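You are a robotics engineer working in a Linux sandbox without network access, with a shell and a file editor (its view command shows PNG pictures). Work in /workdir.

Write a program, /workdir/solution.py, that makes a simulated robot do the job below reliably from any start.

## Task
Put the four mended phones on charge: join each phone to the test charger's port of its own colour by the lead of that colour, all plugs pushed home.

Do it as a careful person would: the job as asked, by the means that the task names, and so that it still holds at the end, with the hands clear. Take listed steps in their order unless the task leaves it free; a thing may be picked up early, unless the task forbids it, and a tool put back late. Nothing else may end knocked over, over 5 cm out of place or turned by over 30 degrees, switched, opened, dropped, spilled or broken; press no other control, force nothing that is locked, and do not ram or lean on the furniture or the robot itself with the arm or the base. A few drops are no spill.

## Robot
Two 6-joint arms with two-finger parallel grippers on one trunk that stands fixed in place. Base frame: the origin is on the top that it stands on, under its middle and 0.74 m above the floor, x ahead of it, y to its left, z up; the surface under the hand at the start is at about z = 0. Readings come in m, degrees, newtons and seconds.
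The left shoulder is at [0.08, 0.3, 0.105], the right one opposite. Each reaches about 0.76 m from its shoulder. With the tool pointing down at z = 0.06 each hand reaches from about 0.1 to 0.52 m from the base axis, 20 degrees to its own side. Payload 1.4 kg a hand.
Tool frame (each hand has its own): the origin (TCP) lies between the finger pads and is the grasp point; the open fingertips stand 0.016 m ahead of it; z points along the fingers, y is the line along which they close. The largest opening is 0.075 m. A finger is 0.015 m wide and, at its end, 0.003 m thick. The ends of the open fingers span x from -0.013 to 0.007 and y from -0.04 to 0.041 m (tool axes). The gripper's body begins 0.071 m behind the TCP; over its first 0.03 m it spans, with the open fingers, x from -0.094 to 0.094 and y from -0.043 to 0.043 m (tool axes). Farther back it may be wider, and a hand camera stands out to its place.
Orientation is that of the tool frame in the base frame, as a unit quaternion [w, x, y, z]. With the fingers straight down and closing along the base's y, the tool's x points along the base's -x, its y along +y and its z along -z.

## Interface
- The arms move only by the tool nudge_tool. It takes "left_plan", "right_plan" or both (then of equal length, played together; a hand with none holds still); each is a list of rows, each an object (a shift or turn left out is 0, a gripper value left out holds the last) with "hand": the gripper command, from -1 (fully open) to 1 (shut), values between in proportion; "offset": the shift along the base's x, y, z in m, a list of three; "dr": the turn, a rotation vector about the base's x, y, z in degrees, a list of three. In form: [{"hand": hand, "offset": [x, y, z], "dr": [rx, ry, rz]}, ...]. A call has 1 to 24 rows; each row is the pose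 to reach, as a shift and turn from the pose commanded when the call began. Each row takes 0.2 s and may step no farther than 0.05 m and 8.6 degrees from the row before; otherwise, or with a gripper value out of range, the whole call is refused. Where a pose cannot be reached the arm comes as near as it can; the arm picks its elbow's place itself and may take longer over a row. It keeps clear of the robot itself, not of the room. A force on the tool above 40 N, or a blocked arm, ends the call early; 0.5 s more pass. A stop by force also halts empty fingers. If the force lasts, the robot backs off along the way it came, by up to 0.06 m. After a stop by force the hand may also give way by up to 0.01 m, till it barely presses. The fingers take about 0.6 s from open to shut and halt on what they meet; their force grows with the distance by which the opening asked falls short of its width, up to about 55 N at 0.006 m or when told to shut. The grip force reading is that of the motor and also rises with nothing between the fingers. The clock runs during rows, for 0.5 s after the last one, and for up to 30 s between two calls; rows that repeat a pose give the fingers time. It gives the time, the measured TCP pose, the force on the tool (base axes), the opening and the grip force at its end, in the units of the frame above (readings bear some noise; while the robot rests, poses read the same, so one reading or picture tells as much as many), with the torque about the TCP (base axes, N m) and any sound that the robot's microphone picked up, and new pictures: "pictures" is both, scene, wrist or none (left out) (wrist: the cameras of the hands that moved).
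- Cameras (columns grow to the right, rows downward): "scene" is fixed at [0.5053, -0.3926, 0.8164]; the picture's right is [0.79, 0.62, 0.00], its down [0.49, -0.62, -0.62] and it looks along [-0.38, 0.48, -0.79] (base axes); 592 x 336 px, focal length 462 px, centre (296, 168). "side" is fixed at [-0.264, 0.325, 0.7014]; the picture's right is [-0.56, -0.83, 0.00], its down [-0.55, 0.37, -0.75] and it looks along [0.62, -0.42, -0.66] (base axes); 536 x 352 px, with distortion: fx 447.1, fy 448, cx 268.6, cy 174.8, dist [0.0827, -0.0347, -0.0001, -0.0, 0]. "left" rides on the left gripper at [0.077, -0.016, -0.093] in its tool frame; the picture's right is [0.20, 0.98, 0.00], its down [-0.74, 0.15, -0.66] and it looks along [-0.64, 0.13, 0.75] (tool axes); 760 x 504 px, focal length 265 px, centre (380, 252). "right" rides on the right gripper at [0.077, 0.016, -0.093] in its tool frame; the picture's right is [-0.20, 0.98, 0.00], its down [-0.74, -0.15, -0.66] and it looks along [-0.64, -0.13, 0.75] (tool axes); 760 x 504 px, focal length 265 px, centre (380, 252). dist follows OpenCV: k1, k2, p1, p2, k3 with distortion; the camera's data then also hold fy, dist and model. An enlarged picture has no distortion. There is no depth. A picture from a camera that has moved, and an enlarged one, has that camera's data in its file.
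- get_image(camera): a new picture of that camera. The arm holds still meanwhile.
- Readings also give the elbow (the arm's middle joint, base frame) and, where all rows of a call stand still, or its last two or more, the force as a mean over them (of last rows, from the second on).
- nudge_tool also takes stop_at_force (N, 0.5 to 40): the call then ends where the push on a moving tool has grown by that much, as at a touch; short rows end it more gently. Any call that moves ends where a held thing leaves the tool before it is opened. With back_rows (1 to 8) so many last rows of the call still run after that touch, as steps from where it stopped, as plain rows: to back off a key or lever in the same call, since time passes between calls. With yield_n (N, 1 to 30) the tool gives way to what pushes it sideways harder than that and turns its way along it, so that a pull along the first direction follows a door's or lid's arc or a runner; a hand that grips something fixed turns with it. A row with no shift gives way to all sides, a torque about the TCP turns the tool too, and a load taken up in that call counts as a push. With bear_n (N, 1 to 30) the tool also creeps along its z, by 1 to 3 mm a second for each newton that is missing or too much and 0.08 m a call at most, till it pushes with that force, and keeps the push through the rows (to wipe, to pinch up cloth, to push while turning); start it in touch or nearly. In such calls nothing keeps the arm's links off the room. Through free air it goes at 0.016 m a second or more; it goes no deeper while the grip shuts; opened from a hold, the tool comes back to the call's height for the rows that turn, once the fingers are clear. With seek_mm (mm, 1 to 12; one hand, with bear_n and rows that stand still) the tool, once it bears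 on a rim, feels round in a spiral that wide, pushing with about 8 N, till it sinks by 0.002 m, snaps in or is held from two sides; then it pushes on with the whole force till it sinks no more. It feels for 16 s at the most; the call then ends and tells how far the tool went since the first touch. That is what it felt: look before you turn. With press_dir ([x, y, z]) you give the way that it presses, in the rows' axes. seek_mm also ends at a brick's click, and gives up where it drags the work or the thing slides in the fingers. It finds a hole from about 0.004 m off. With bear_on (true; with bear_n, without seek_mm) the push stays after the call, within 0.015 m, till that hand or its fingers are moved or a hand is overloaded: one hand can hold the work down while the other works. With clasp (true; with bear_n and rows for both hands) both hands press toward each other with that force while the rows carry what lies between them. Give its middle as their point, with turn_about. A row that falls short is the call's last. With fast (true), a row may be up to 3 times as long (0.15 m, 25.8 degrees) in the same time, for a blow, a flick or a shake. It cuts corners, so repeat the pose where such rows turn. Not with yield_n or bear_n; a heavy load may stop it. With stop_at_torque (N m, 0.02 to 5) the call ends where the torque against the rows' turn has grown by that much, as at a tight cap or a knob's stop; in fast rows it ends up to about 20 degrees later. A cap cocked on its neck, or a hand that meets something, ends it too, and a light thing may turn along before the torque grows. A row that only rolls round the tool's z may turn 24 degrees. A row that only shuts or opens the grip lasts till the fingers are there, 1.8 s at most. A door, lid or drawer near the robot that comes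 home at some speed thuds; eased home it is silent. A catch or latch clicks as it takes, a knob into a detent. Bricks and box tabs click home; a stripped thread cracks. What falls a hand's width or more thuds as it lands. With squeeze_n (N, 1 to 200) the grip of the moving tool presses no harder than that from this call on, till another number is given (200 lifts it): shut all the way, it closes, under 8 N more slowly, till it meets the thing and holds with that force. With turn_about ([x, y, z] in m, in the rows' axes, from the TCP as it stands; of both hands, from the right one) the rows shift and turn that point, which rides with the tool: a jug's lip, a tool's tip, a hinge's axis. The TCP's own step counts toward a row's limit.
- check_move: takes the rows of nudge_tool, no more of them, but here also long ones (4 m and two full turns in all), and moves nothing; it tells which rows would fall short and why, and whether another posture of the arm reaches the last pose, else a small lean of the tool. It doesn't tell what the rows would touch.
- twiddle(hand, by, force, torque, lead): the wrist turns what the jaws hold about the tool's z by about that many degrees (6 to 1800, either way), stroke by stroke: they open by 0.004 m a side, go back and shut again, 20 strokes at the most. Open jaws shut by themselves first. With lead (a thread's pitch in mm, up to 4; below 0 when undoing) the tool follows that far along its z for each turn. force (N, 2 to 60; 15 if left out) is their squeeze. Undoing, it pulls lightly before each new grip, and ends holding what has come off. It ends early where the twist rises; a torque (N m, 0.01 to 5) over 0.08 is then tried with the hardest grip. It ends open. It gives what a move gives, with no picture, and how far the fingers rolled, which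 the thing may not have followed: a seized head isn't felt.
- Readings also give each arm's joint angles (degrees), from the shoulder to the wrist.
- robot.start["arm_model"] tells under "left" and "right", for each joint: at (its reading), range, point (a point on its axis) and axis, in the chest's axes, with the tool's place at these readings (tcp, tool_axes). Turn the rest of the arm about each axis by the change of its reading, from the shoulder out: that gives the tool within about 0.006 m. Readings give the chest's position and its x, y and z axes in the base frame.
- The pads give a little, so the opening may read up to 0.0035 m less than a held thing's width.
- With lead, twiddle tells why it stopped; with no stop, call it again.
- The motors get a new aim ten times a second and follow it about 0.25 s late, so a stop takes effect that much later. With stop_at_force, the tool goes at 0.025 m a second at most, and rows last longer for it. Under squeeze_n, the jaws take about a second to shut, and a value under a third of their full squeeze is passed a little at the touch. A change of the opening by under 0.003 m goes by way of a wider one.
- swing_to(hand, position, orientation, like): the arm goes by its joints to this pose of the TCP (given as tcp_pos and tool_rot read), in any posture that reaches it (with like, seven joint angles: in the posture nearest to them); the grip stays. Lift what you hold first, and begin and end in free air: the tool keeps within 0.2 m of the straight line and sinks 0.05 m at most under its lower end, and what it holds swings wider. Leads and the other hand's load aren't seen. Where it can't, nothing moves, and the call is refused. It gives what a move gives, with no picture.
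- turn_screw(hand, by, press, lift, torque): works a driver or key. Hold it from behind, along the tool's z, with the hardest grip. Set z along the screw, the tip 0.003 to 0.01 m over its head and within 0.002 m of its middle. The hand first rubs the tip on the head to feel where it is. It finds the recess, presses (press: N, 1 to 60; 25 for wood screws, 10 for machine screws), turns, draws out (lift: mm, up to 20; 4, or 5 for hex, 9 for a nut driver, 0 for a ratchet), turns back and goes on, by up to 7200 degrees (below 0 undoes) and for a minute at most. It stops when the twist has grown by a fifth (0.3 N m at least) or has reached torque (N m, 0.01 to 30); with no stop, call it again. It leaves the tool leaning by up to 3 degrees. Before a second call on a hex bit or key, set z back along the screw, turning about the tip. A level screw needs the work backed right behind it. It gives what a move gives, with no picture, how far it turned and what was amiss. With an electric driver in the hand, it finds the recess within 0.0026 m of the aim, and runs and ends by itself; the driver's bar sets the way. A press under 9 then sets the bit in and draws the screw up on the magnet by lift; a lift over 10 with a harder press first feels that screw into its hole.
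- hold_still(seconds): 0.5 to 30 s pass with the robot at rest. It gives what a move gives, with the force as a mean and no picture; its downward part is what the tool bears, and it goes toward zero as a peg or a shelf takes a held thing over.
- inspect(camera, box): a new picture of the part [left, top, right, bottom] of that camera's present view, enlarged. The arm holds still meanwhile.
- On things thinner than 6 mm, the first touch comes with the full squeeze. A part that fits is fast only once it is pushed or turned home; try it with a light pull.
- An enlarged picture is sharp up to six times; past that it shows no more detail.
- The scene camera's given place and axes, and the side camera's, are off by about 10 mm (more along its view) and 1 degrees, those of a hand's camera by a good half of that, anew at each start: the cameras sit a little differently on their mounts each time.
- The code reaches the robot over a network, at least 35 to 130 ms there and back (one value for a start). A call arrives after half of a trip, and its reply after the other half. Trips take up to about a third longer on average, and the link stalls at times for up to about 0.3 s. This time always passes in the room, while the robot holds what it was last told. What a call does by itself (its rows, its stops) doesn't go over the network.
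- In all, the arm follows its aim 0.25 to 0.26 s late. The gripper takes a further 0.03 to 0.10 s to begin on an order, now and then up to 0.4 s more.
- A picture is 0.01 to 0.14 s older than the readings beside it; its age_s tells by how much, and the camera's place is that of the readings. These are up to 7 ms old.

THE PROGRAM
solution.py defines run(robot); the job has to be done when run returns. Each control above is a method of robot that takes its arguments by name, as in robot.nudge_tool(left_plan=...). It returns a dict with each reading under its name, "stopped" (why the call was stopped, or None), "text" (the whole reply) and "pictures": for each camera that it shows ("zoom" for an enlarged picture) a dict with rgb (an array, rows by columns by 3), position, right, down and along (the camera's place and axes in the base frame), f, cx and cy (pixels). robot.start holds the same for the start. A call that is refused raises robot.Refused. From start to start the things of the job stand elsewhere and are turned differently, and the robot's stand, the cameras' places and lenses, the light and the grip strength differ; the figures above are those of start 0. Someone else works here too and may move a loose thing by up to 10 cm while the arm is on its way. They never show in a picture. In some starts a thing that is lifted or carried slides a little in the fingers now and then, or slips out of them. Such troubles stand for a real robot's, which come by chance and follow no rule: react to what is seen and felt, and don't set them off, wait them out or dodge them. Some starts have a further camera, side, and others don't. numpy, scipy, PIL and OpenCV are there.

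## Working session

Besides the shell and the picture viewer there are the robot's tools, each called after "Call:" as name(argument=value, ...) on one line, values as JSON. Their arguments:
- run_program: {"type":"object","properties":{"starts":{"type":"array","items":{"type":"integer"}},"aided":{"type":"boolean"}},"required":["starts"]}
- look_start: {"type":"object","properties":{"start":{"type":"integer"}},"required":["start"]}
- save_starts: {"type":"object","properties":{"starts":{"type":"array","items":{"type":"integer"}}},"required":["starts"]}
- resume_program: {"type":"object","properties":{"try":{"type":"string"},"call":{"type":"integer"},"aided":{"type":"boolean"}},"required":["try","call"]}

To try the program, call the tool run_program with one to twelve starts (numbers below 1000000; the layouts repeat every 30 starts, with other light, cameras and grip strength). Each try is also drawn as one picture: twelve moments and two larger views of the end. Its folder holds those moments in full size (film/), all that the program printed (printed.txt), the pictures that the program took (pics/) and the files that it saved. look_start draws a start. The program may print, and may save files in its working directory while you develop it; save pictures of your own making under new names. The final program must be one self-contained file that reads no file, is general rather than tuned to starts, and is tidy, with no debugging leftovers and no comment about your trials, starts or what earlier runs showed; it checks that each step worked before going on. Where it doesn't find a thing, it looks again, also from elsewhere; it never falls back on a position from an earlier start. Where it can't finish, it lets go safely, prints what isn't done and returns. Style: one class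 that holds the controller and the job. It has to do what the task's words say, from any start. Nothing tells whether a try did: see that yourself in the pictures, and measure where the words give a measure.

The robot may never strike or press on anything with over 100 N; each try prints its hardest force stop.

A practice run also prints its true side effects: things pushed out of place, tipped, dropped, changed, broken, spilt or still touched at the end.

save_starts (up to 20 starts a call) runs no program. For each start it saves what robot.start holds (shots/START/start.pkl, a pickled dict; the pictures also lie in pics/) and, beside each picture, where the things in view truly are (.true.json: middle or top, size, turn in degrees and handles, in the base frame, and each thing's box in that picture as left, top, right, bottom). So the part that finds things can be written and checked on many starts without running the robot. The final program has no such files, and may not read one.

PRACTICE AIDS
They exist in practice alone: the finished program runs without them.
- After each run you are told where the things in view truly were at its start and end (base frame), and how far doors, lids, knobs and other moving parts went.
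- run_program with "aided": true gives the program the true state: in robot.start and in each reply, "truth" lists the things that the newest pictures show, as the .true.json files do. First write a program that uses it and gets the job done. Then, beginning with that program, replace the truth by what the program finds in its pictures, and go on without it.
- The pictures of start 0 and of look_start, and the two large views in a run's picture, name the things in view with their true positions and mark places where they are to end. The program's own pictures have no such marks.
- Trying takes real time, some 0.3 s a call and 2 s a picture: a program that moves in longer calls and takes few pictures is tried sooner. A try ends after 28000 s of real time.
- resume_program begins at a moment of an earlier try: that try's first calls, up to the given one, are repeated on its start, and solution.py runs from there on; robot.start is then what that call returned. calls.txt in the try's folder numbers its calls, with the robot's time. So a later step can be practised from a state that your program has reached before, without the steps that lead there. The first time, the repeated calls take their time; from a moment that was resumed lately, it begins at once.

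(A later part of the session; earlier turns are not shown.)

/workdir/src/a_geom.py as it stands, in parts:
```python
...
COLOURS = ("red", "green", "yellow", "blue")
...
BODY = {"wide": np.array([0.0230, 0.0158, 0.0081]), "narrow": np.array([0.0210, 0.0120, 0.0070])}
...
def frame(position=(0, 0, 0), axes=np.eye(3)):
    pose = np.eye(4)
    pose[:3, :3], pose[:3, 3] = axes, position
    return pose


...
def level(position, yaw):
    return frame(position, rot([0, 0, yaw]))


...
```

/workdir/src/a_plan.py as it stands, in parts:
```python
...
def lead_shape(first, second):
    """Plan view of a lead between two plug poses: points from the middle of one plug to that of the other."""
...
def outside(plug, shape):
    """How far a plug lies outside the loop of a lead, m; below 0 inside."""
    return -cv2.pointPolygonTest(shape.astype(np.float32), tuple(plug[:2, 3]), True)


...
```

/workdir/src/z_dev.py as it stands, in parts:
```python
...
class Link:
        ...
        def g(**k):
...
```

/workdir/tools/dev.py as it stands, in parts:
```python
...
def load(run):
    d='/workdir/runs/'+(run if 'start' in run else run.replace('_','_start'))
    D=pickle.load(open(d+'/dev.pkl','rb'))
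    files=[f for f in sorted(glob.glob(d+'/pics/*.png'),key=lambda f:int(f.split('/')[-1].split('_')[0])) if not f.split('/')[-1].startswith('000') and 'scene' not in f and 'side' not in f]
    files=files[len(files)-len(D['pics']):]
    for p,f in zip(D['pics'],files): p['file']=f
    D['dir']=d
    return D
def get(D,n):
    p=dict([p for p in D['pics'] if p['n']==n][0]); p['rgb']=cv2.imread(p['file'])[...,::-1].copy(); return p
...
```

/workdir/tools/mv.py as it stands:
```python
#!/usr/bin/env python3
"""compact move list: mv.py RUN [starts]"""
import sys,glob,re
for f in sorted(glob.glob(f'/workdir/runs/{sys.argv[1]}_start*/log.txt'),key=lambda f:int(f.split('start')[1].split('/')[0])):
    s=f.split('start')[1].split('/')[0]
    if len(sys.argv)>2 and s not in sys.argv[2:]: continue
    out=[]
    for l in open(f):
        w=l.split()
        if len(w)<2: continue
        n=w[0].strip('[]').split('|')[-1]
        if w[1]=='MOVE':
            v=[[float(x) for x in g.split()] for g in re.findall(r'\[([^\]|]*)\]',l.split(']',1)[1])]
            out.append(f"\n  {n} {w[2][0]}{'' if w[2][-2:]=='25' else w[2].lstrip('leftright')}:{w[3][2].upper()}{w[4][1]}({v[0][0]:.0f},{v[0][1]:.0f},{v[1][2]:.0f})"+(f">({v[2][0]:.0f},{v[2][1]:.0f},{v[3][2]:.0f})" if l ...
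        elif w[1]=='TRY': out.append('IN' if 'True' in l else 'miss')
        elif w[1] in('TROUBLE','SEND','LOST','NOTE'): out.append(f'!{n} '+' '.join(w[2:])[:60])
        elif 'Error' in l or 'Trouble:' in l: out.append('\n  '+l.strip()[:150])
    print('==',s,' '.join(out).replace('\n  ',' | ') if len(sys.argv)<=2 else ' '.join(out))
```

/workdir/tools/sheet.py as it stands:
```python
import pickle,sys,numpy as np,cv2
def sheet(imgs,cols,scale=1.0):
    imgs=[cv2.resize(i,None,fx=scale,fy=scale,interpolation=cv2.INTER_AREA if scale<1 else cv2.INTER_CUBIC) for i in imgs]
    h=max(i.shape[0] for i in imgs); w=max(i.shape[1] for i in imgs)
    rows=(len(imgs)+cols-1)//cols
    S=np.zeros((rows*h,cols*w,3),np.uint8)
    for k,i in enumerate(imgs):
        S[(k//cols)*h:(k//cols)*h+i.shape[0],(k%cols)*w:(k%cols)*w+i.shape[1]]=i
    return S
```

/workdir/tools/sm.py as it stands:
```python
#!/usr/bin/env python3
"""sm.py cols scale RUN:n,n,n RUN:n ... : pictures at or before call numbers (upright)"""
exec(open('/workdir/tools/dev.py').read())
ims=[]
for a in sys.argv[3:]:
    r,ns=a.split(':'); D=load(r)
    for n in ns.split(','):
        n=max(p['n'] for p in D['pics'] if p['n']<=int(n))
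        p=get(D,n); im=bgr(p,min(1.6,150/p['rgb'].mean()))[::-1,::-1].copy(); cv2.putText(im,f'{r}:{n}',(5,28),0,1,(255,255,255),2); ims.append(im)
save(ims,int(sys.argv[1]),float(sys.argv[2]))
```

View /workdir/scratch/a.png

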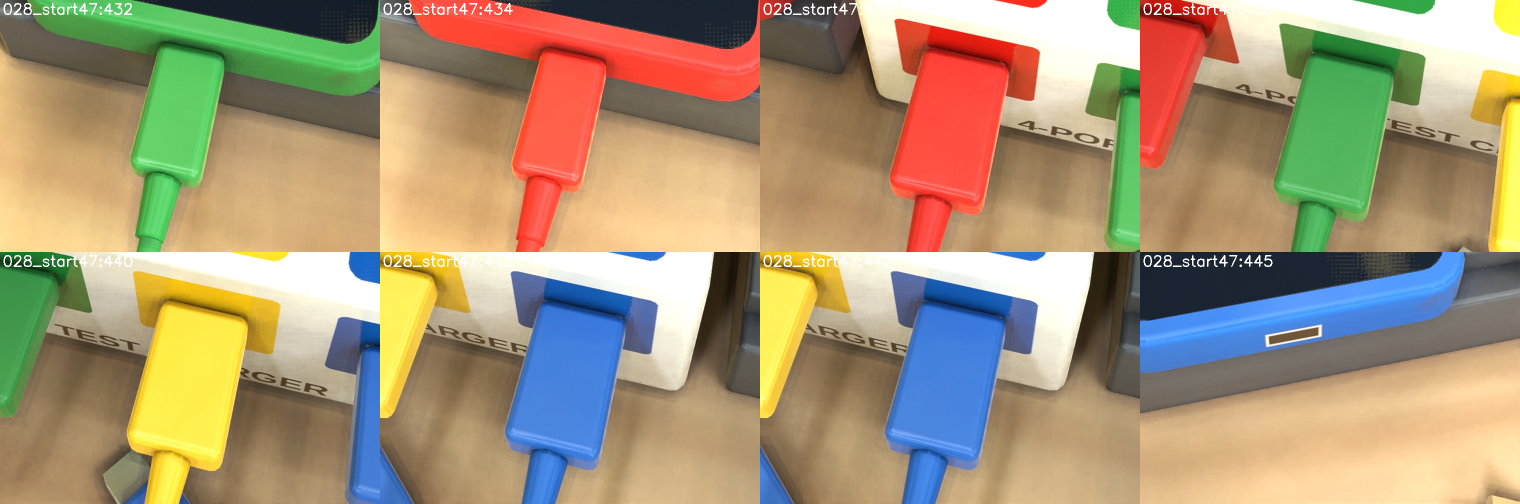

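View /workdir/runs/027_start47/film.png

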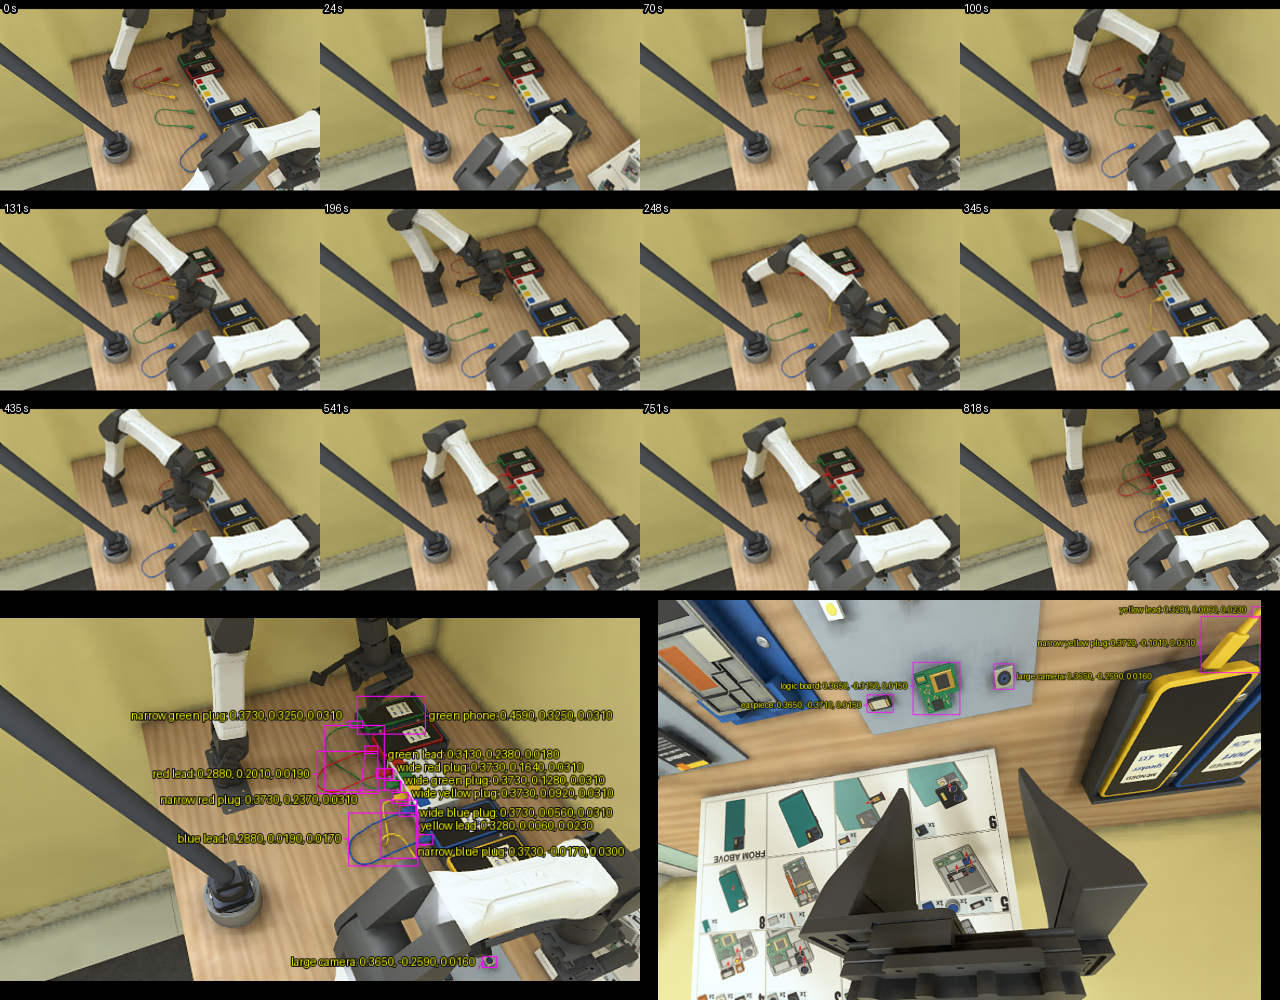

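View /workdir/runs/028_start47/film.png

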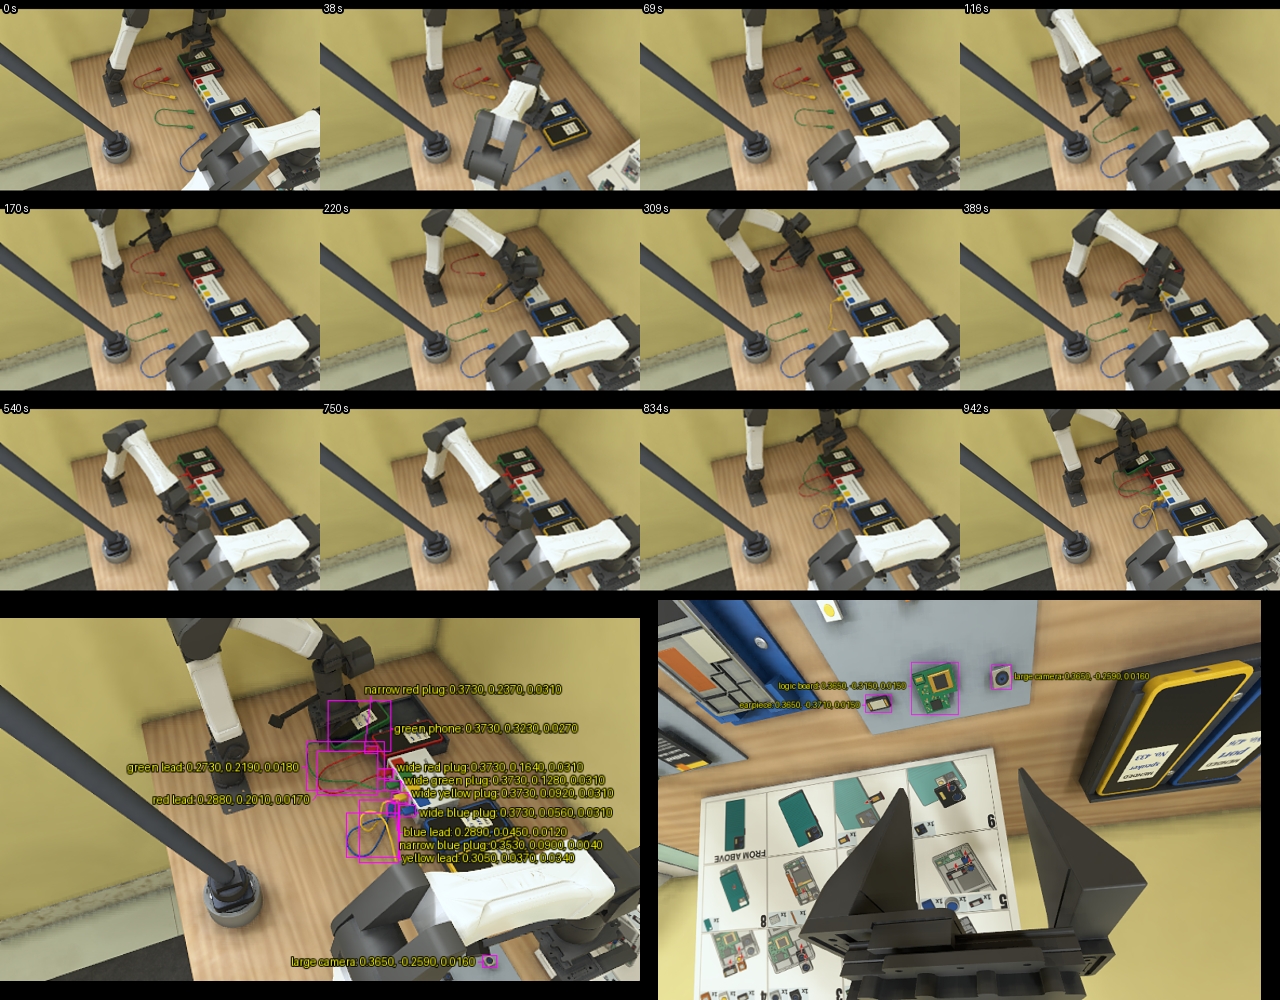

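```bash
cd /workdir && cat runs/028_start47/printed.txt | head -40 | cut -c1-250; ls runs/028_start47/film; sed -n '425,432p' runs/028_start47/calls.txt | cut -c1-200; python3 tools/mv.py 027
```

```text
00_0s.png
01_38s.png
02_69s.png
03_116s.png
04_170s.png
05_220s.png
06_309s.png
07_389s.png
08_540s.png
09_750s.png
10_834s.png
11_942s.png
425 811.8 s inspect
426 812.0 s inspect
427 814.4 s nudge_tool
428 814.4 s inspect
429 814.6 s inspect
430 818.0 s nudge_tool
431 820.0 s nudge_tool
432 820.0 s inspect
== 30  | 44 l12:Yn(291,136,-27)>(195,133,1)  | 60 l0:Rn(314,264,-27)>(192,277,1) !67 None clock: 105.8 !67 the left arm did not get through its move  | 75 l0:Rw(260,205,-27)>(193,205,1)  | 92 l:Bn(257,-84,-18)>(181,-155,1)  | 118 l:Gw(368,-58,0) IN  | 141 l:Gn(326,-46,-36) IN  | 171 l:Yw(223,69,18) !179 the fingers do not get round the plug  | 186 r:Bw(232,-42,9) IN  | 208 l:Bn(220,-159,-90) IN  | 233 l:Yw(222,71,18) IN  | 259 r:Yn(222,176,81) IN  | 283 l0:Rw(190,207,-9)>(195,97,1)  | 295 l:Rw(191,99,0) IN  | 316 l12:Rn(209,245,90)>(195,97,1)  | 331 l:Rn(209,122,45) IN
== 32  | 42 l:Rw(373,185,18)>(287,105,18) !50 the fingers do not get round the plug  | 54 l:Rw(376,185,18)>(288,104,18)  | 68 r:Yw(321,42,-27)>(224,-27,1)  | 87 l:Yn(290,97,9)>(222,45,1) !96 the fingers do not get round the plug  | 100 l:Yn(289,98,0)>(222,45,1) !108 the fingers do not get round the plug  | 112 r:Yw(222,-35,-36)>(223,-9,1)  | 129 r:Yw(229,-15,-18)>(224,-45,1)  | 145 l:Yn(277,87,-0)>(222,45,1)  | 167 l:Gw(396,-36,18) IN  | 195 l:Gn(416,-93,-18) miss IN  | 236 r:Bw(311,-47,18) IN  | 263 r:Bn(412,-73,18) IN  | 287 r:Yw(220,-49,-9) IN  | 312 r:Yn(261,66,63) IN  | 337 l:Rw(294,73,-27) IN  | 362 l:Rn(331,211,54) IN
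== 34  | 46 r:Gw(370,-12,-27)>(237,-13,-1)  | 65 r:Gn(263,-72,9)>(235,-85,-1)  | 82 l:Rw(290,140,-18)>(329,255,-1)  | 98 l:Yw(343,72,-27) IN  | 122 r:Yn(379,125,36) miss IN  | 164 l:Rw(330,255,0) IN  | 187 l:Rn(358,215,54) IN  | 212 l:Gw(240,-13,9) IN  | 234 l:Gn(264,-98,-81) IN  | 261 r:Bw(265,-131,9) IN  | 285 r:Bn(300,-205,-63) IN
== 40  | 45 r12:Bw(359,-156,-18)>(226,-151,-1)  | 61 r:Yw(372,1,0)>(267,-47,0)  | 75 r12:Gn(298,-102,-27)>(226,-187,-1)  | 89 r0:Gn(238,-189,-27)>(205,-223,-1)  | 103 r12:Gn(216,-222,-36)>(206,-187,-1)  | 117 r0:Gn(215,-191,-18)>(205,-223,-1)  | 131 l:Gw(258,-58,18)>(206,-169,-1) !140 None clock: 254.8 !140 the left arm did not get through its move !141 None clock: 255.7  | 153 r:Yw(254,-87,-45) IN  | 178 r:Yn(375,72,9) IN  | 206 l:Rw(312,178,18) IN  | 230 l:Rn(302,231,72) IN  | 256 l:Gw(204,-169,0) IN  | 283 l:Gn(243,-152,-81) !292 the fingers do not get round the plug  | 295 l:Gn(247,-150,-90) miss IN  | 335 r:Bw(238,-112,9) IN  | 360 r:Bn(359,-140,-27) IN
== 42  | 47 r0:Bn(282,-185,9)>(183,-194,0)  | 61 l0:Gn(284,-32,27)>(163,-32,0)  | 80 l:Yw(324,31,-9) IN  | 103 r:Yn(342,100,0) IN  | 128 l12:Rw(265,216,-18)>(303,220,0)  | 146 l:Rw(300,220,0) IN  | 167 l:Rn(296,268,54) IN  | 190 l:Gw(251,39,0) IN  | 212 l:Gn(220,-63,-72) IN  | 235 r:Bw(227,-122,-9) IN  | 256 l:Bn(228,-170,-81) miss miss miss miss miss !333 the plug does not go in  | 341 l:Bn(239,-161,-81) IN
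== 43  | 49 r0:Bn(270,-202,18)>(183,-212,-2)  | 63 l12:Gw(346,-22,-18)>(189,-14,-2)  | 82 l:Yw(359,90,0) IN  | 104 r:Yn(331,116,27) IN  | 132 l:Rw(247,150,27) IN  | 156 l12:Rn(234,217,81)>(281,218,-2)  | 169 l:Rn(289,216,45) IN  | 194 l12:Gw(187,-12,0)>(192,76,-2)  | 211 l:Gw(188,79,0) IN  | 236 l:Gn(205,-81,-81) IN  | 260 r:Bw(223,-136,-9) IN  | 281 l:Bn(215,-217,-90)>(187,-86,-2)  | 296 r:Bn(203,-111,-45) IN
== 47  | 45 l:Bw(301,-60,18)>(177,-53,-1)  | 62 l:Gw(308,62,-27)>(179,91,-1)  | 76 l0:Gn(218,12,9)>(178,19,-1)  | 92 l12:Rn(274,335,9)>(304,431,-1)  | 108 l:Yw(268,152,-36) IN  | 129 l:Yn(321,205,27) IN  | 152 l12:Rw(279,297,-36)>(303,359,-1)  | 168 l:Rw(299,358,0) IN  | 191 l:Rn(282,324,54) IN  | 214 l:Gw(178,97,9) IN  | 237 l:Gn(211,7,-81) IN  | 260 l:Bw(175,-51,0) IN  | 284 l:Bn(225,-97,-72) !298 the port cannot be seen  | 306 l:Bn(227,-96,-72) miss miss miss miss miss !387 the plug does not go in  | 395 l:Bn(229,-95,-72) IN
== 49  | 46 l:Yw(349,115,18)>(189,100,1)  | 60 l0:Yn(229,169,-9)>(188,172,1)  | 74 l12:Rw(247,220,-27)>(307,317,1)  | 92 l:Gw(281,45,18) IN  | 116 l:Gn(315,-21,-27) IN  | 144 r:Bw(271,-70,9) IN  | 167 r:Bn(296,-137,-54) IN  | 196 r:Yw(192,98,-9) IN  | 221 r:Yn(215,179,81) IN  | 246 l:Rw(303,317,0) IN  | 268 l:Rn(316,270,45) IN  | 311 l:Gn(353,202,36) !313 the plug is not where it was  | 315 l:Gn(349,205,18) !317 the plug is not where it was  | 319 l:Gn(349,205,27) !323 the plug is not where it was
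== 50  | 44 l12:Rn(357,209,27)>(224,220,1)  | 60 r:Rw(283,155,18)>(224,148,1)  | 76 r:Yn(292,27,-9)>(207,-51,1)  | 96 l:Gw(388,67,-0) IN  | 120 l:Gn(391,-8,27) IN  | 150 r:Bw(342,-184,0) IN  | 173 r:Bn(345,-210,-45) IN  | 201 r:Yw(217,-73,36) miss IN  | 234 r:Yn(291,103,63) IN  | 259 r:Rw(221,143,-0) miss IN  | 296 r:Rn(253,203,81)>(225,112,1)  | 311 l:Rn(243,124,36) IN
== 55  | 44 l0:Rn(278,219,-0)>(181,243,0)  | 58 r:Yw(338,53,9)>(183,81,0)  | 74 l0:Yn(262,110,-27)>(162,153,0)  | 91 l:Gw(282,-20,-27) IN  | 116 l:Gn(260,-86,-54) IN  | 146 r:Bw(254,-145,27) IN  | 169 r:Bn(306,-194,-45) IN  | 194 r:Yw(183,63,-0) IN  | 221 r:Yn(198,147,90) IN  | 247 l0:Rw(198,180,-0)>(182,153,0)  | 259 r:Rw(179,155,0) IN  | 284 r:Rn(206,211,81)>(217,118,0)  | 299 l:Rn(232,137,45) IN
== 56  | 46 l:Gw(355,-12,-18)>(286,66,-18)  | 62 l12:Yn(309,126,18)>(228,224,1)  | 76 l12:Yn(230,230,36)>(351,64,1)  | 113 l:Gn(303,-37,-18)>(211,79,1)  | 155 l:Yw(359,52,45) !160 the fingers do not get round the plug  | 169 l:Yw(363,53,36) IN  | 193 r:Yn(360,94,27) IN  | 220 l:Rw(301,194,-0) IN  | 243 l:Rn(322,232,63)>(347,244,1)  | 259 l:Gn(217,76,-9)>(211,44,1)  | 273 l:Rn(346,244,45) IN  | 300 l:Gw(249,107,-27) IN  | 321 l:Gn(258,-75,-81) miss IN  | 357 r:Bw(264,-116,-18) IN  | 381 l:Bn(265,-195,-81)>(234,-100,1)  | 396 r:Bn(252,-113,-45) IN
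== 57  | 44 l:Rw(317,83,-0)>(258,191,2)  | 60 l:Yw(342,47,9)>(228,46,2)  | 74 l:Yn(264,111,-9)>(226,118,2)  | 91 l:Gw(315,-21,27) IN  | 117 l:Gn(341,-89,-36) IN  | 147 r:Bw(377,-160,-36) IN  | 168 r:Bn(338,-203,-54) IN  | 191 l:Yw(231,37,-0) IN  | 213 r:Yn(255,142,81) IN  | 240 l:Rw(263,186,0) !242 the left arm cannot reach  | 244 l:Rw(263,187,0) !246 the left arm cannot reach  | 248 l:Rw(263,187,0) !253 the left arm cannot reach  | <run_path>.Trouble: the left arm cannot reach  | <run_path>.Trouble: the left arm cannot reach  | <run_path>.Trouble: the left arm cannot reach
```

```bash
cd /workdir && cat > scratch/q.py <<'EOF'
exec(open('/workdir/tools/dev.py').read())
D=load('028_start47')
last={}
for p in D['pics'][:12]:
    for k,t in p['truth'].items():
        if 'lead' in k or ('narrow' in k and ('blue' in k or 'yellow' in k)):
            s=str({a:b for a,b in t.items() if a in('centre','size','foot_top_z','yaw')})
            if last.get(k)!=s: print(p['n'],k,s); last[k]=s
EOF
python3 scratch/q.py; ls runs | cut -c1-3 | uniq -c | tr '\n' ' '; grep -l aided runs/*/printed.txt 2>/dev/null | head -3; cat runs/027_start30/printed.txt | head -20 | cut -c1-200
```

```text
432 green lead {'centre': [0.308, 0.229, 0.025]}
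432 red lead {'centre': [0.289, 0.202, 0.016]}
432 blue lead {'centre': [0.289, 0.045, 0.012]}
432 narrow blue plug {'centre': [0.353, 0.09, 0.004], 'size': [0.012, 0.007, 0.038], 'yaw': -38.0, 'foot_top_z': [0.0, 0.007]}
432 yellow lead {'centre': [0.305, 0.037, 0.034]}
432 narrow yellow plug {'centre': [0.338, -0.048, 0.006], 'size': [0.012, 0.007, 0.038], 'yaw': -103.0, 'foot_top_z': [0.0, 0.013]}
      1 002       1 004       1 005       1 006       1 007       2 008       2 009       1 010       1 011       1 012       1 013       1 014       1 015       1 016       1 017       1 018       1 019      12 020       4 021      12 022       4 023      12 024       1 025      12 026      12 027       1 028 done 8
```

```bash
cd /workdir && grep -A32 "240\] MOVE" runs/027_start57/log.txt | grep -v -e crossings | cut -c1-190; SC=800 python3 tools/ov.py 3 1 027_start57:44,60,74,91,240 027_start49:268; cp scratch/a.png scratch/b.png; python3 tools/sm.py 4 0.5 027_start57:242,246,250,252
```

```text
[468|240] MOVE left25 ('red', 'wide') [262.9  185.73   4.05] [0. 0. 0.] -> False
[472|242]   close 0.74 (np.float64(0.57), '[264.29 186.28   9.59] [-5.35 -7.84  0.58]') 0.52 0.52 0.57
[472|242] TROUBLE the left arm cannot reach
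[472|242] MARK m10 242
[475|244]    sees ('red', 'wide') 0.66 [263.19 187.36   6.93] [0. 0. 0.]
[475|244]    sees ('red', 'narrow') 0.54 [280.62 180.16   4.83] [  0.   0. -27.]
[475|244] PLAN ('red',) [] []
[475|244]   costs []
[475|244] MOVE left25 ('red', 'wide') [263.19 187.36   4.05] [0. 0. 0.] -> False
[478|246]   close 0.75 (np.float64(0.57), '[264.8  186.2    9.49] [-5.34 -8.05  0.59]') 0.54 0.54 0.57
[478|246] TROUBLE the left arm cannot reach
[478|246] MARK m11 246
[482|248]    sees ('red', 'wide') 0.66 [263.21 187.27   6.92] [0. 0. 0.]
[482|248]    sees ('red', 'narrow') 0.54 [280.36 180.42   4.57] [  0.   0. -27.]
[482|248] PLAN ('red',) [] []
[482|248]   costs []
[482|248] MOVE left25 ('red', 'wide') [263.21 187.27   4.05] [0. 0. 0.] -> False
[485|250]   close 0.74 (np.float64(0.57), '[264.33 186.14   9.59] [-5.37 -7.78  0.58]') 0.53 0.53 0.57
[489|252]   close 0.77 (np.float64(0.67), '[265.33 186.92   9.13] [-5.06 -7.26  0.53]') 0.32 0.67 0.27 0.58
[489|252]   down [-1.33 -0.46 -2.11] [ 2.19 -0.53  1.33] [-0.2  -0.28  0.02]
[491|253]   shut [0.53, 2.01, 3.76]
[491|253]   width 0.0151
[491|253] TROUBLE the left arm cannot reach
[491|253]   width 0.0151
Traceback (most recent call last):
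  File "solution.py", line 1478, in make
    self.pick(grip[0], name, grip[1])
    ~~~~~~~~~^^^^^^^^^^^^^^^^^^^^^^^^
  File "solution.py", line 1109, in pick
    self.withdraw(hand)
    ~~~~~~~~~~~~~^^^^^^
```

View /workdir/scratch/b.png

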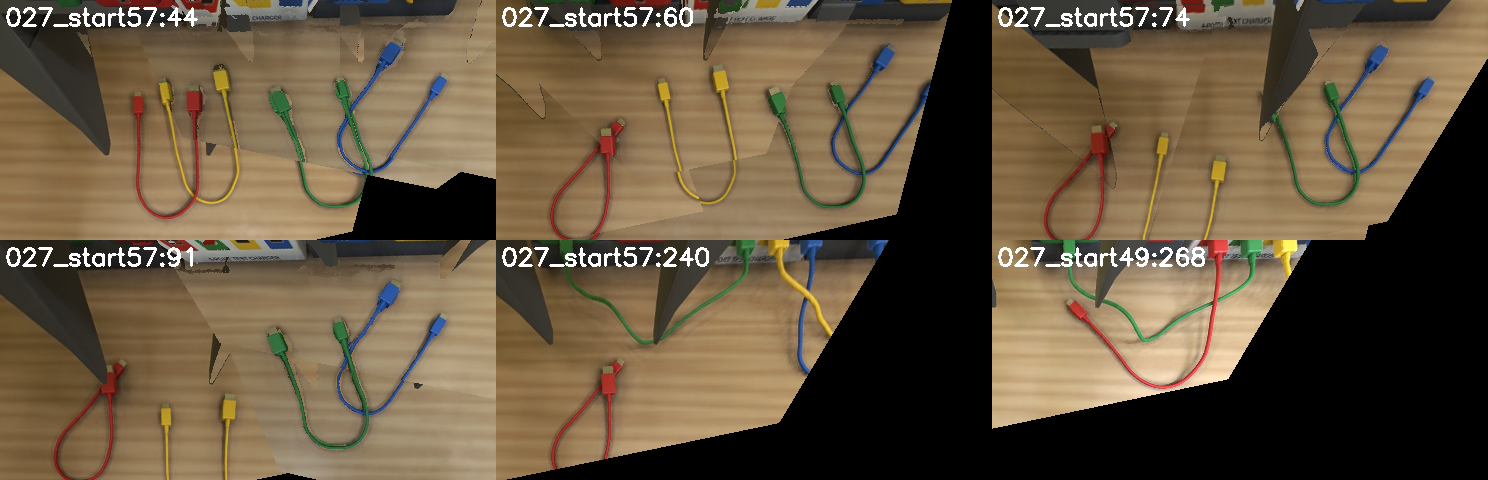

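View /workdir/scratch/a.png

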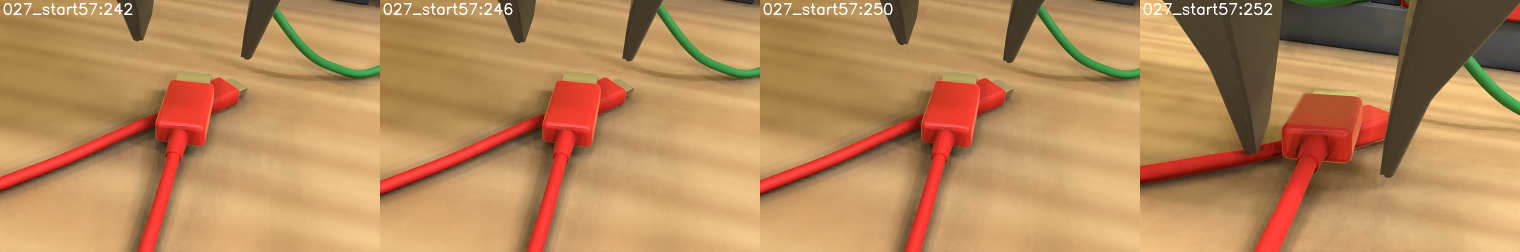

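```bash
cd /workdir && cat > scratch/q.py <<'EOF'
import re,os
exec(open('/workdir/tools/dev.py').read())
rows=[]
for f in sorted(glob.glob('runs/02[467]_start*/log.txt')):
    r=f.split('/')[1]; 
    try: D=pickle.load(open(f.replace('log.txt','dev.pkl'),'rb'))
    except Exception as e: continue
    ports=D['state']['ports']; done=set(); cur=None
    seat=lambda n: ports[n]@frame([-BODY[n[1]][0]/2,0,0])
    for l in open(f):
        w=l.split()
        if len(w)<2: continue
        if w[1]=='MOVE':
            name=tuple(re.findall(r"'(\w+)'",l)); v=[[float(x) for x in g.split()] for g in re.findall(r'\[([^\]|]*)\]',l.split(']',1)[1])]
            plug=level(np.array(v[0])/1e3,np.radians(v[1][2]))
            o=[(outside(plug,lead_shape(seat((c,'wide')),seat((c,'narrow')))),c) for c in COLOURS if (c,'wide') in done and (c,'narrow') in done]
            cur=[min(o)[0] if o else 1,r,w[0].strip('[]').split('|')[-1],name,o and min(o)[1],np.round(v[0][:2]),v[1][2],'']; rows.append(cur)
        elif w[1]=='TRY':
            cur[-1]+=' IN' if 'True' in l else ' miss'
            if 'True' in l: done.add(cur[3])
        elif w[1]=='TROUBLE': cur[-1]+=' '+' '.join(w[2:])
for r in sorted(rows,key=lambda r:r[0]):
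    if r[0]<0.033: print(round(r[0]*1e3),*r[1:])
EOF
python3 scratch/q.py
```

```text
-41 027_start40 360 ('blue', 'narrow') yellow [ 359. -140.] -27.0  IN
-28 024_start6 208 ('green', 'narrow') blue [340. -76.] -45.0  IN
-28 024_start27 372 ('yellow', 'narrow') blue [339. -82.] -108.0  the plug is not where it was
-25 026_start10 235 ('yellow', 'wide') green [340. 114.] 45.0  IN
-25 024_start27 392 ('yellow', 'narrow') blue [337. -84.] -108.0  the plug is not where it was
-25 024_start27 382 ('yellow', 'narrow') blue [337. -84.] -108.0  the plug is not where it was
-24 024_start27 126 ('red', 'wide') yellow [348. -59.] 63.0  miss miss miss miss IN
-23 027_start49 319 ('green', 'narrow') green [349. 205.] 27.0  the plug is not where it was
-23 027_start49 315 ('green', 'narrow') green [349. 205.] 18.0  the plug is not where it was
-21 026_start26 249 ('green', 'wide') yellow [ 340. -101.] -45.0  IN
-19 027_start49 311 ('green', 'narrow') green [353. 202.] 36.0  the plug is not where it was
-17 024_start2 222 ('red', 'wide') yellow [362. -46.] 108.0  the plug is not where it was
-14 026_start27 311 ('red', 'wide') yellow [335. -71.] 72.0  miss miss IN
-14 024_start2 197 ('yellow', 'narrow') green [340. 115.] 36.0  IN
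-12 024_start2 229 ('red', 'wide') yellow [363. -35.] 117.0  the plug has slipped in the fingers
-12 024_start2 249 ('red', 'wide') yellow [365. -33.] 117.0  the fingers do not get round the plug
-11 026_start2 305 ('yellow', 'narrow') green [415.  60.] -9.0  the fingers do not get round the plug
-7 026_start4 279 ('yellow', 'narrow') green [333. 124.] 9.0  IN
-7 026_start2 325 ('yellow', 'narrow') green [419.  59.] -9.0  the fingers do not get round the plug
-7 026_start2 336 ('yellow', 'narrow') green [419.  59.] -9.0  the fingers do not get round the plug
0 027_start49 268 ('red', 'narrow') green [316. 270.] 45.0  IN
6 024_start6 260 ('red', 'narrow') green [306. 116.] 27.0  IN
14 024_start20 250 ('green', 'narrow') yellow [302. -79.] -45.0  IN
16 024_start6 305 ('blue', 'narrow') red [257. 120.] -162.0  no hand can reach the plug
17 024_start6 307 ('blue', 'narrow') red [256. 119.] -162.0  no hand can reach the plug
17 024_start6 303 ('blue', 'narrow') red [256. 121.] -162.0  no hand can reach the plug
19 027_start56 300 ('green', 'wide') red [249. 107.] -27.0  IN
20 027_start50 234 ('yellow', 'narrow') green [291. 103.] 63.0  IN
23 027_start32 362 ('red', 'narrow') green [331. 211.] 54.0  IN
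24 024_start8 214 ('yellow', 'narrow') red [262. 128.] 72.0  miss IN
25 024_start0 204 ('blue', 'wide') green [255. 191.] 81.0  the fingers do not get round the plug
25 024_start0 228 ('blue', 'wide') green [255. 191.] 81.0  the plug is not where it was
26 024_start0 216 ('blue', 'wide') green [254. 191.] 81.0  the fingers do not get round the plug
28 026_start2 207 ('red', 'wide') green [303. 163.] -18.0 
31 024_start16 239 ('blue', 'narrow') yellow [ 316. -165.] -45.0  IN
31 026_start4 319 ('red', 'wide') green [313.  34.] 99.0  IN
31 026_start2 239 ('red', 'wide') green [346. 237.] 27.0 
```

```bash
cd /workdir && grep -A14 "268\] MOVE" runs/027_start49/log.txt | cut -c1-170; python3 tools/sm.py 4 0.5 027_start49:268,270,272,277 026_start4:279,281,283 027_start50:234,236,238 027_start40:362,364
```

```text
[505|268] MOVE left25 ('red', 'narrow') [316.31 269.56   3.5 ] [ 0.  0. 45.] -> False
[509|270]   close 0.95 (np.float64(0.93), '[317.77 269.13   4.43] [ 0.2  -0.03 42.85]') 0.93
[512|272]   close 0.83 (np.float64(1.15), '[317.99 269.02   3.86] [-0.23  0.31 42.49]') 1.00 1.15
[512|272]   down [-0.06  1.05 -0.46] [0.4  0.98 0.35] [-0.22 -0.48 -0.08]
[514|273]   shut [0.69, 0.27, 6.96]
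[514|273]   width 0.011
[520|275]   width 0.011
[520|276]   port 34 (np.float64(1.0), '[ 1.99 -1.75 -1.86] [-0.35  0.28  0.11]')
[525|278]   held (np.float64(0.13), np.float64(0.1), '[ 0.22 -0.02 -0.2 ] [ 0.   -0.79  0.  ]')
[525|278]   sight (19, '[-0.    3.05  0.37] [0. 0. 0.]')
[525|278]     nose [-18.92  -4.77  -1.37] [-0.42  0.02  0.04]
[528|280]   sight (2, '[-0.    0.   -0.12] [0. 0. 0.]')
[528|280]     nose [-12.36  -1.36   0.38] [-0.39 -0.05 -0.05]
[530|281]     gate [-4.54  0.29  4.67] [ 0.09 -0.28 -0.11]
[533|282]     gate [-4.7  -1.52  4.51] [-0.04 -0.12 -0.17]
```

View /workdir/scratch/a.png

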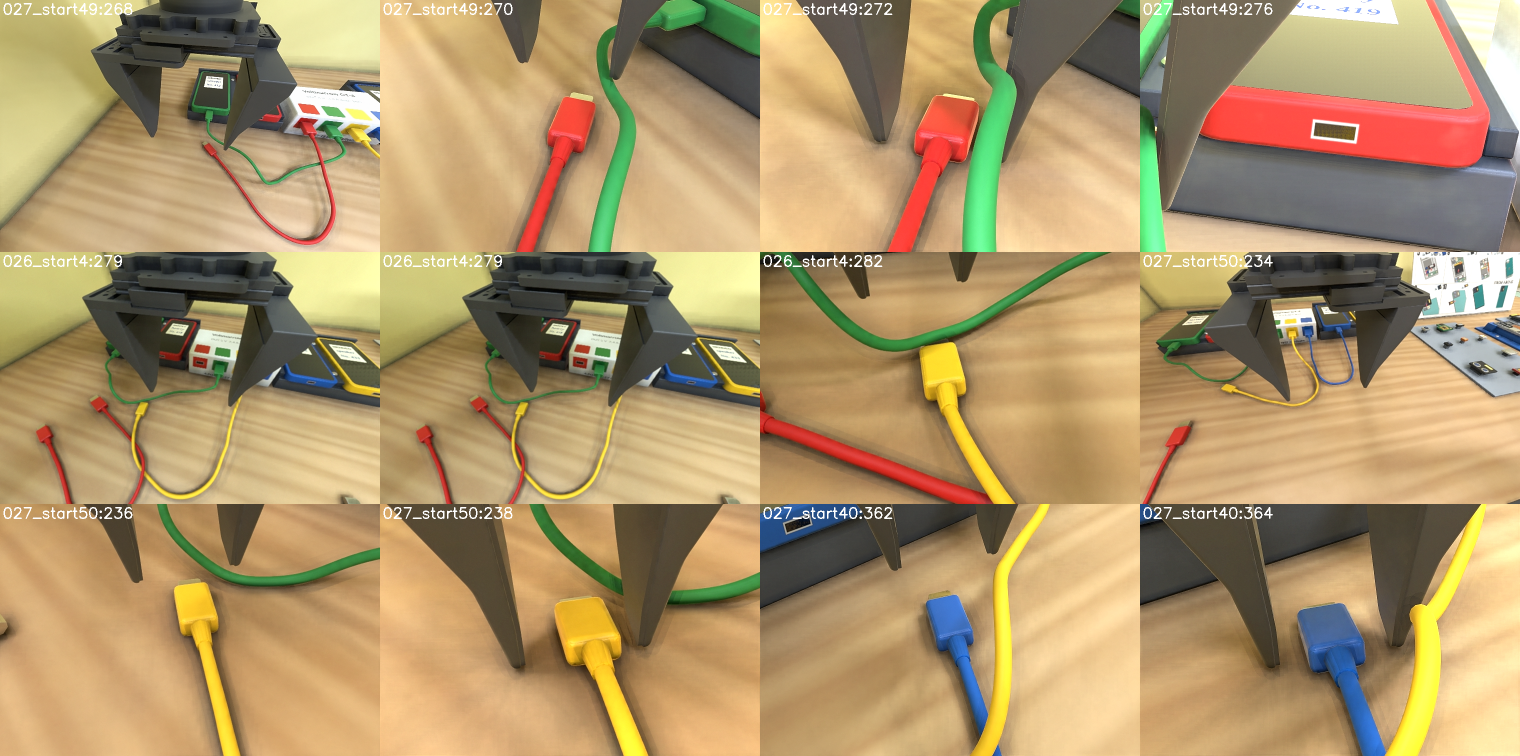

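```bash
cd /workdir && cp -r src scratch/old/src_027 && rm src/a_plan.py.bak 2>/dev/null; grep -c "def partner_of" src/*.py; cat scratch/plan3.py; cat scratch/pp.sh
```

```text
src/a_geom.py:0
src/a_plan.py:1
src/b_vision.py:0
src/c_arm.py:0
src/d_job.py:0
src/e_plan.py:0
src/z_dev.py:0
exec(open('/workdir/scratch/plan1.py').read().split("def cables")[0])
def curve(j,c):
    P=[j.seat((c,k)) if (c,k) in j.done else j.plugs[c,k] for k in KINDS]
    pts=lead_shape(*P); t=np.linspace(0,len(pts)-1,150); return P,np.c_[[np.interp(t,np.arange(len(pts)),pts[:,a]) for a in (0,1)]].T
def cables(j,rank):
    cv={}
    for c in COLOURS:
        P,cv[c]=curve(j,c); j.cables[c]=np.vstack([cv[c]]+[apply(p,CORNERS*[.012,.007,0])[:,:2] for p in P])
    j.crossings=[(a,b,cv[a][cdist(cv[a],cv[b]).min(1).argmin()]) for a in COLOURS for b in COLOURS if rank[a]>rank[b] and cdist(cv[a],cv[b]).min()<0.002]
REAL={0:'bg',2:'gb yr',3:'yg',4:'ry',10:'yg',17:'ry',20:'yg',21:'gy',26:'gy',27:'ry gb'}
for s in map(int,sys.argv[1:]):
    j,fx,cy=setup(s); out=[]; t0=time.time(); rank={c:k*0.01 for k,c in enumerate(COLOURS)}
    for p in REAL.get(s,'').split():
        for c in COLOURS: rank[c]+=c[0]==p[0]
    cables(j,rank)
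    first=[x for x in j.crossings if x[0][0]+x[1][0] in REAL.get(s,'')]
    out.append(str([a[0]+'/'+b[0] for a,b,_ in first])); moved_=set()
    for i in range(20):
        if not j.plugs: break
        cables(j,rank); j.crossings=[x for x in j.crossings if x[0][0]+x[1][0] in REAL.get(s,'') or x[0] in moved_]
        name,berth=j.next_move(); p=partner_of(name); rank[name[0]]=10+i; moved_.add(name[0])
        if berth is None:
            g=j.grip_for(name,j.plugs[name])
            out.append(f"{name[0][0].upper()}{name[1][0]}"+('' if g else '?')); j.done.add(name); j.plugs.pop(name)
            if p in j.plugs: j.plugs[p]=towed(j.plugs[p],j.seat(name),j.side_of(p))
        else:
            place=berth[name]; g=j.grip_for(name,j.plugs[name],place)
            out.append(f"{name[0][0]}{name[1][0]}({(j.plugs[name][1,3]-cy)*1e3:.0f},{j.depth(j.plugs[name])*1e3:.0f}>{(place[1,3]-cy)*1e3:.0f},{j.depth(place)*1e3:.0f}{'' if g[1]==25 else ' t%d'%g[1]})"); j.plugs.update(berth); j.shifts[name[0]]+=1
    print(s,len(out)-1,*out,f'{time.time()-t0:.0f}s',flush=True)
cd /workdir; (python3 scratch/plan3.py $(seq 0 14) > scratch/p1.txt 2>&1 & python3 scratch/plan3.py $(seq 15 29) > scratch/p2.txt 2>&1; wait); cat scratch/p1.txt scratch/p2.txt | sed -E 's/([GYRB])w \1n/\1/g'
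```

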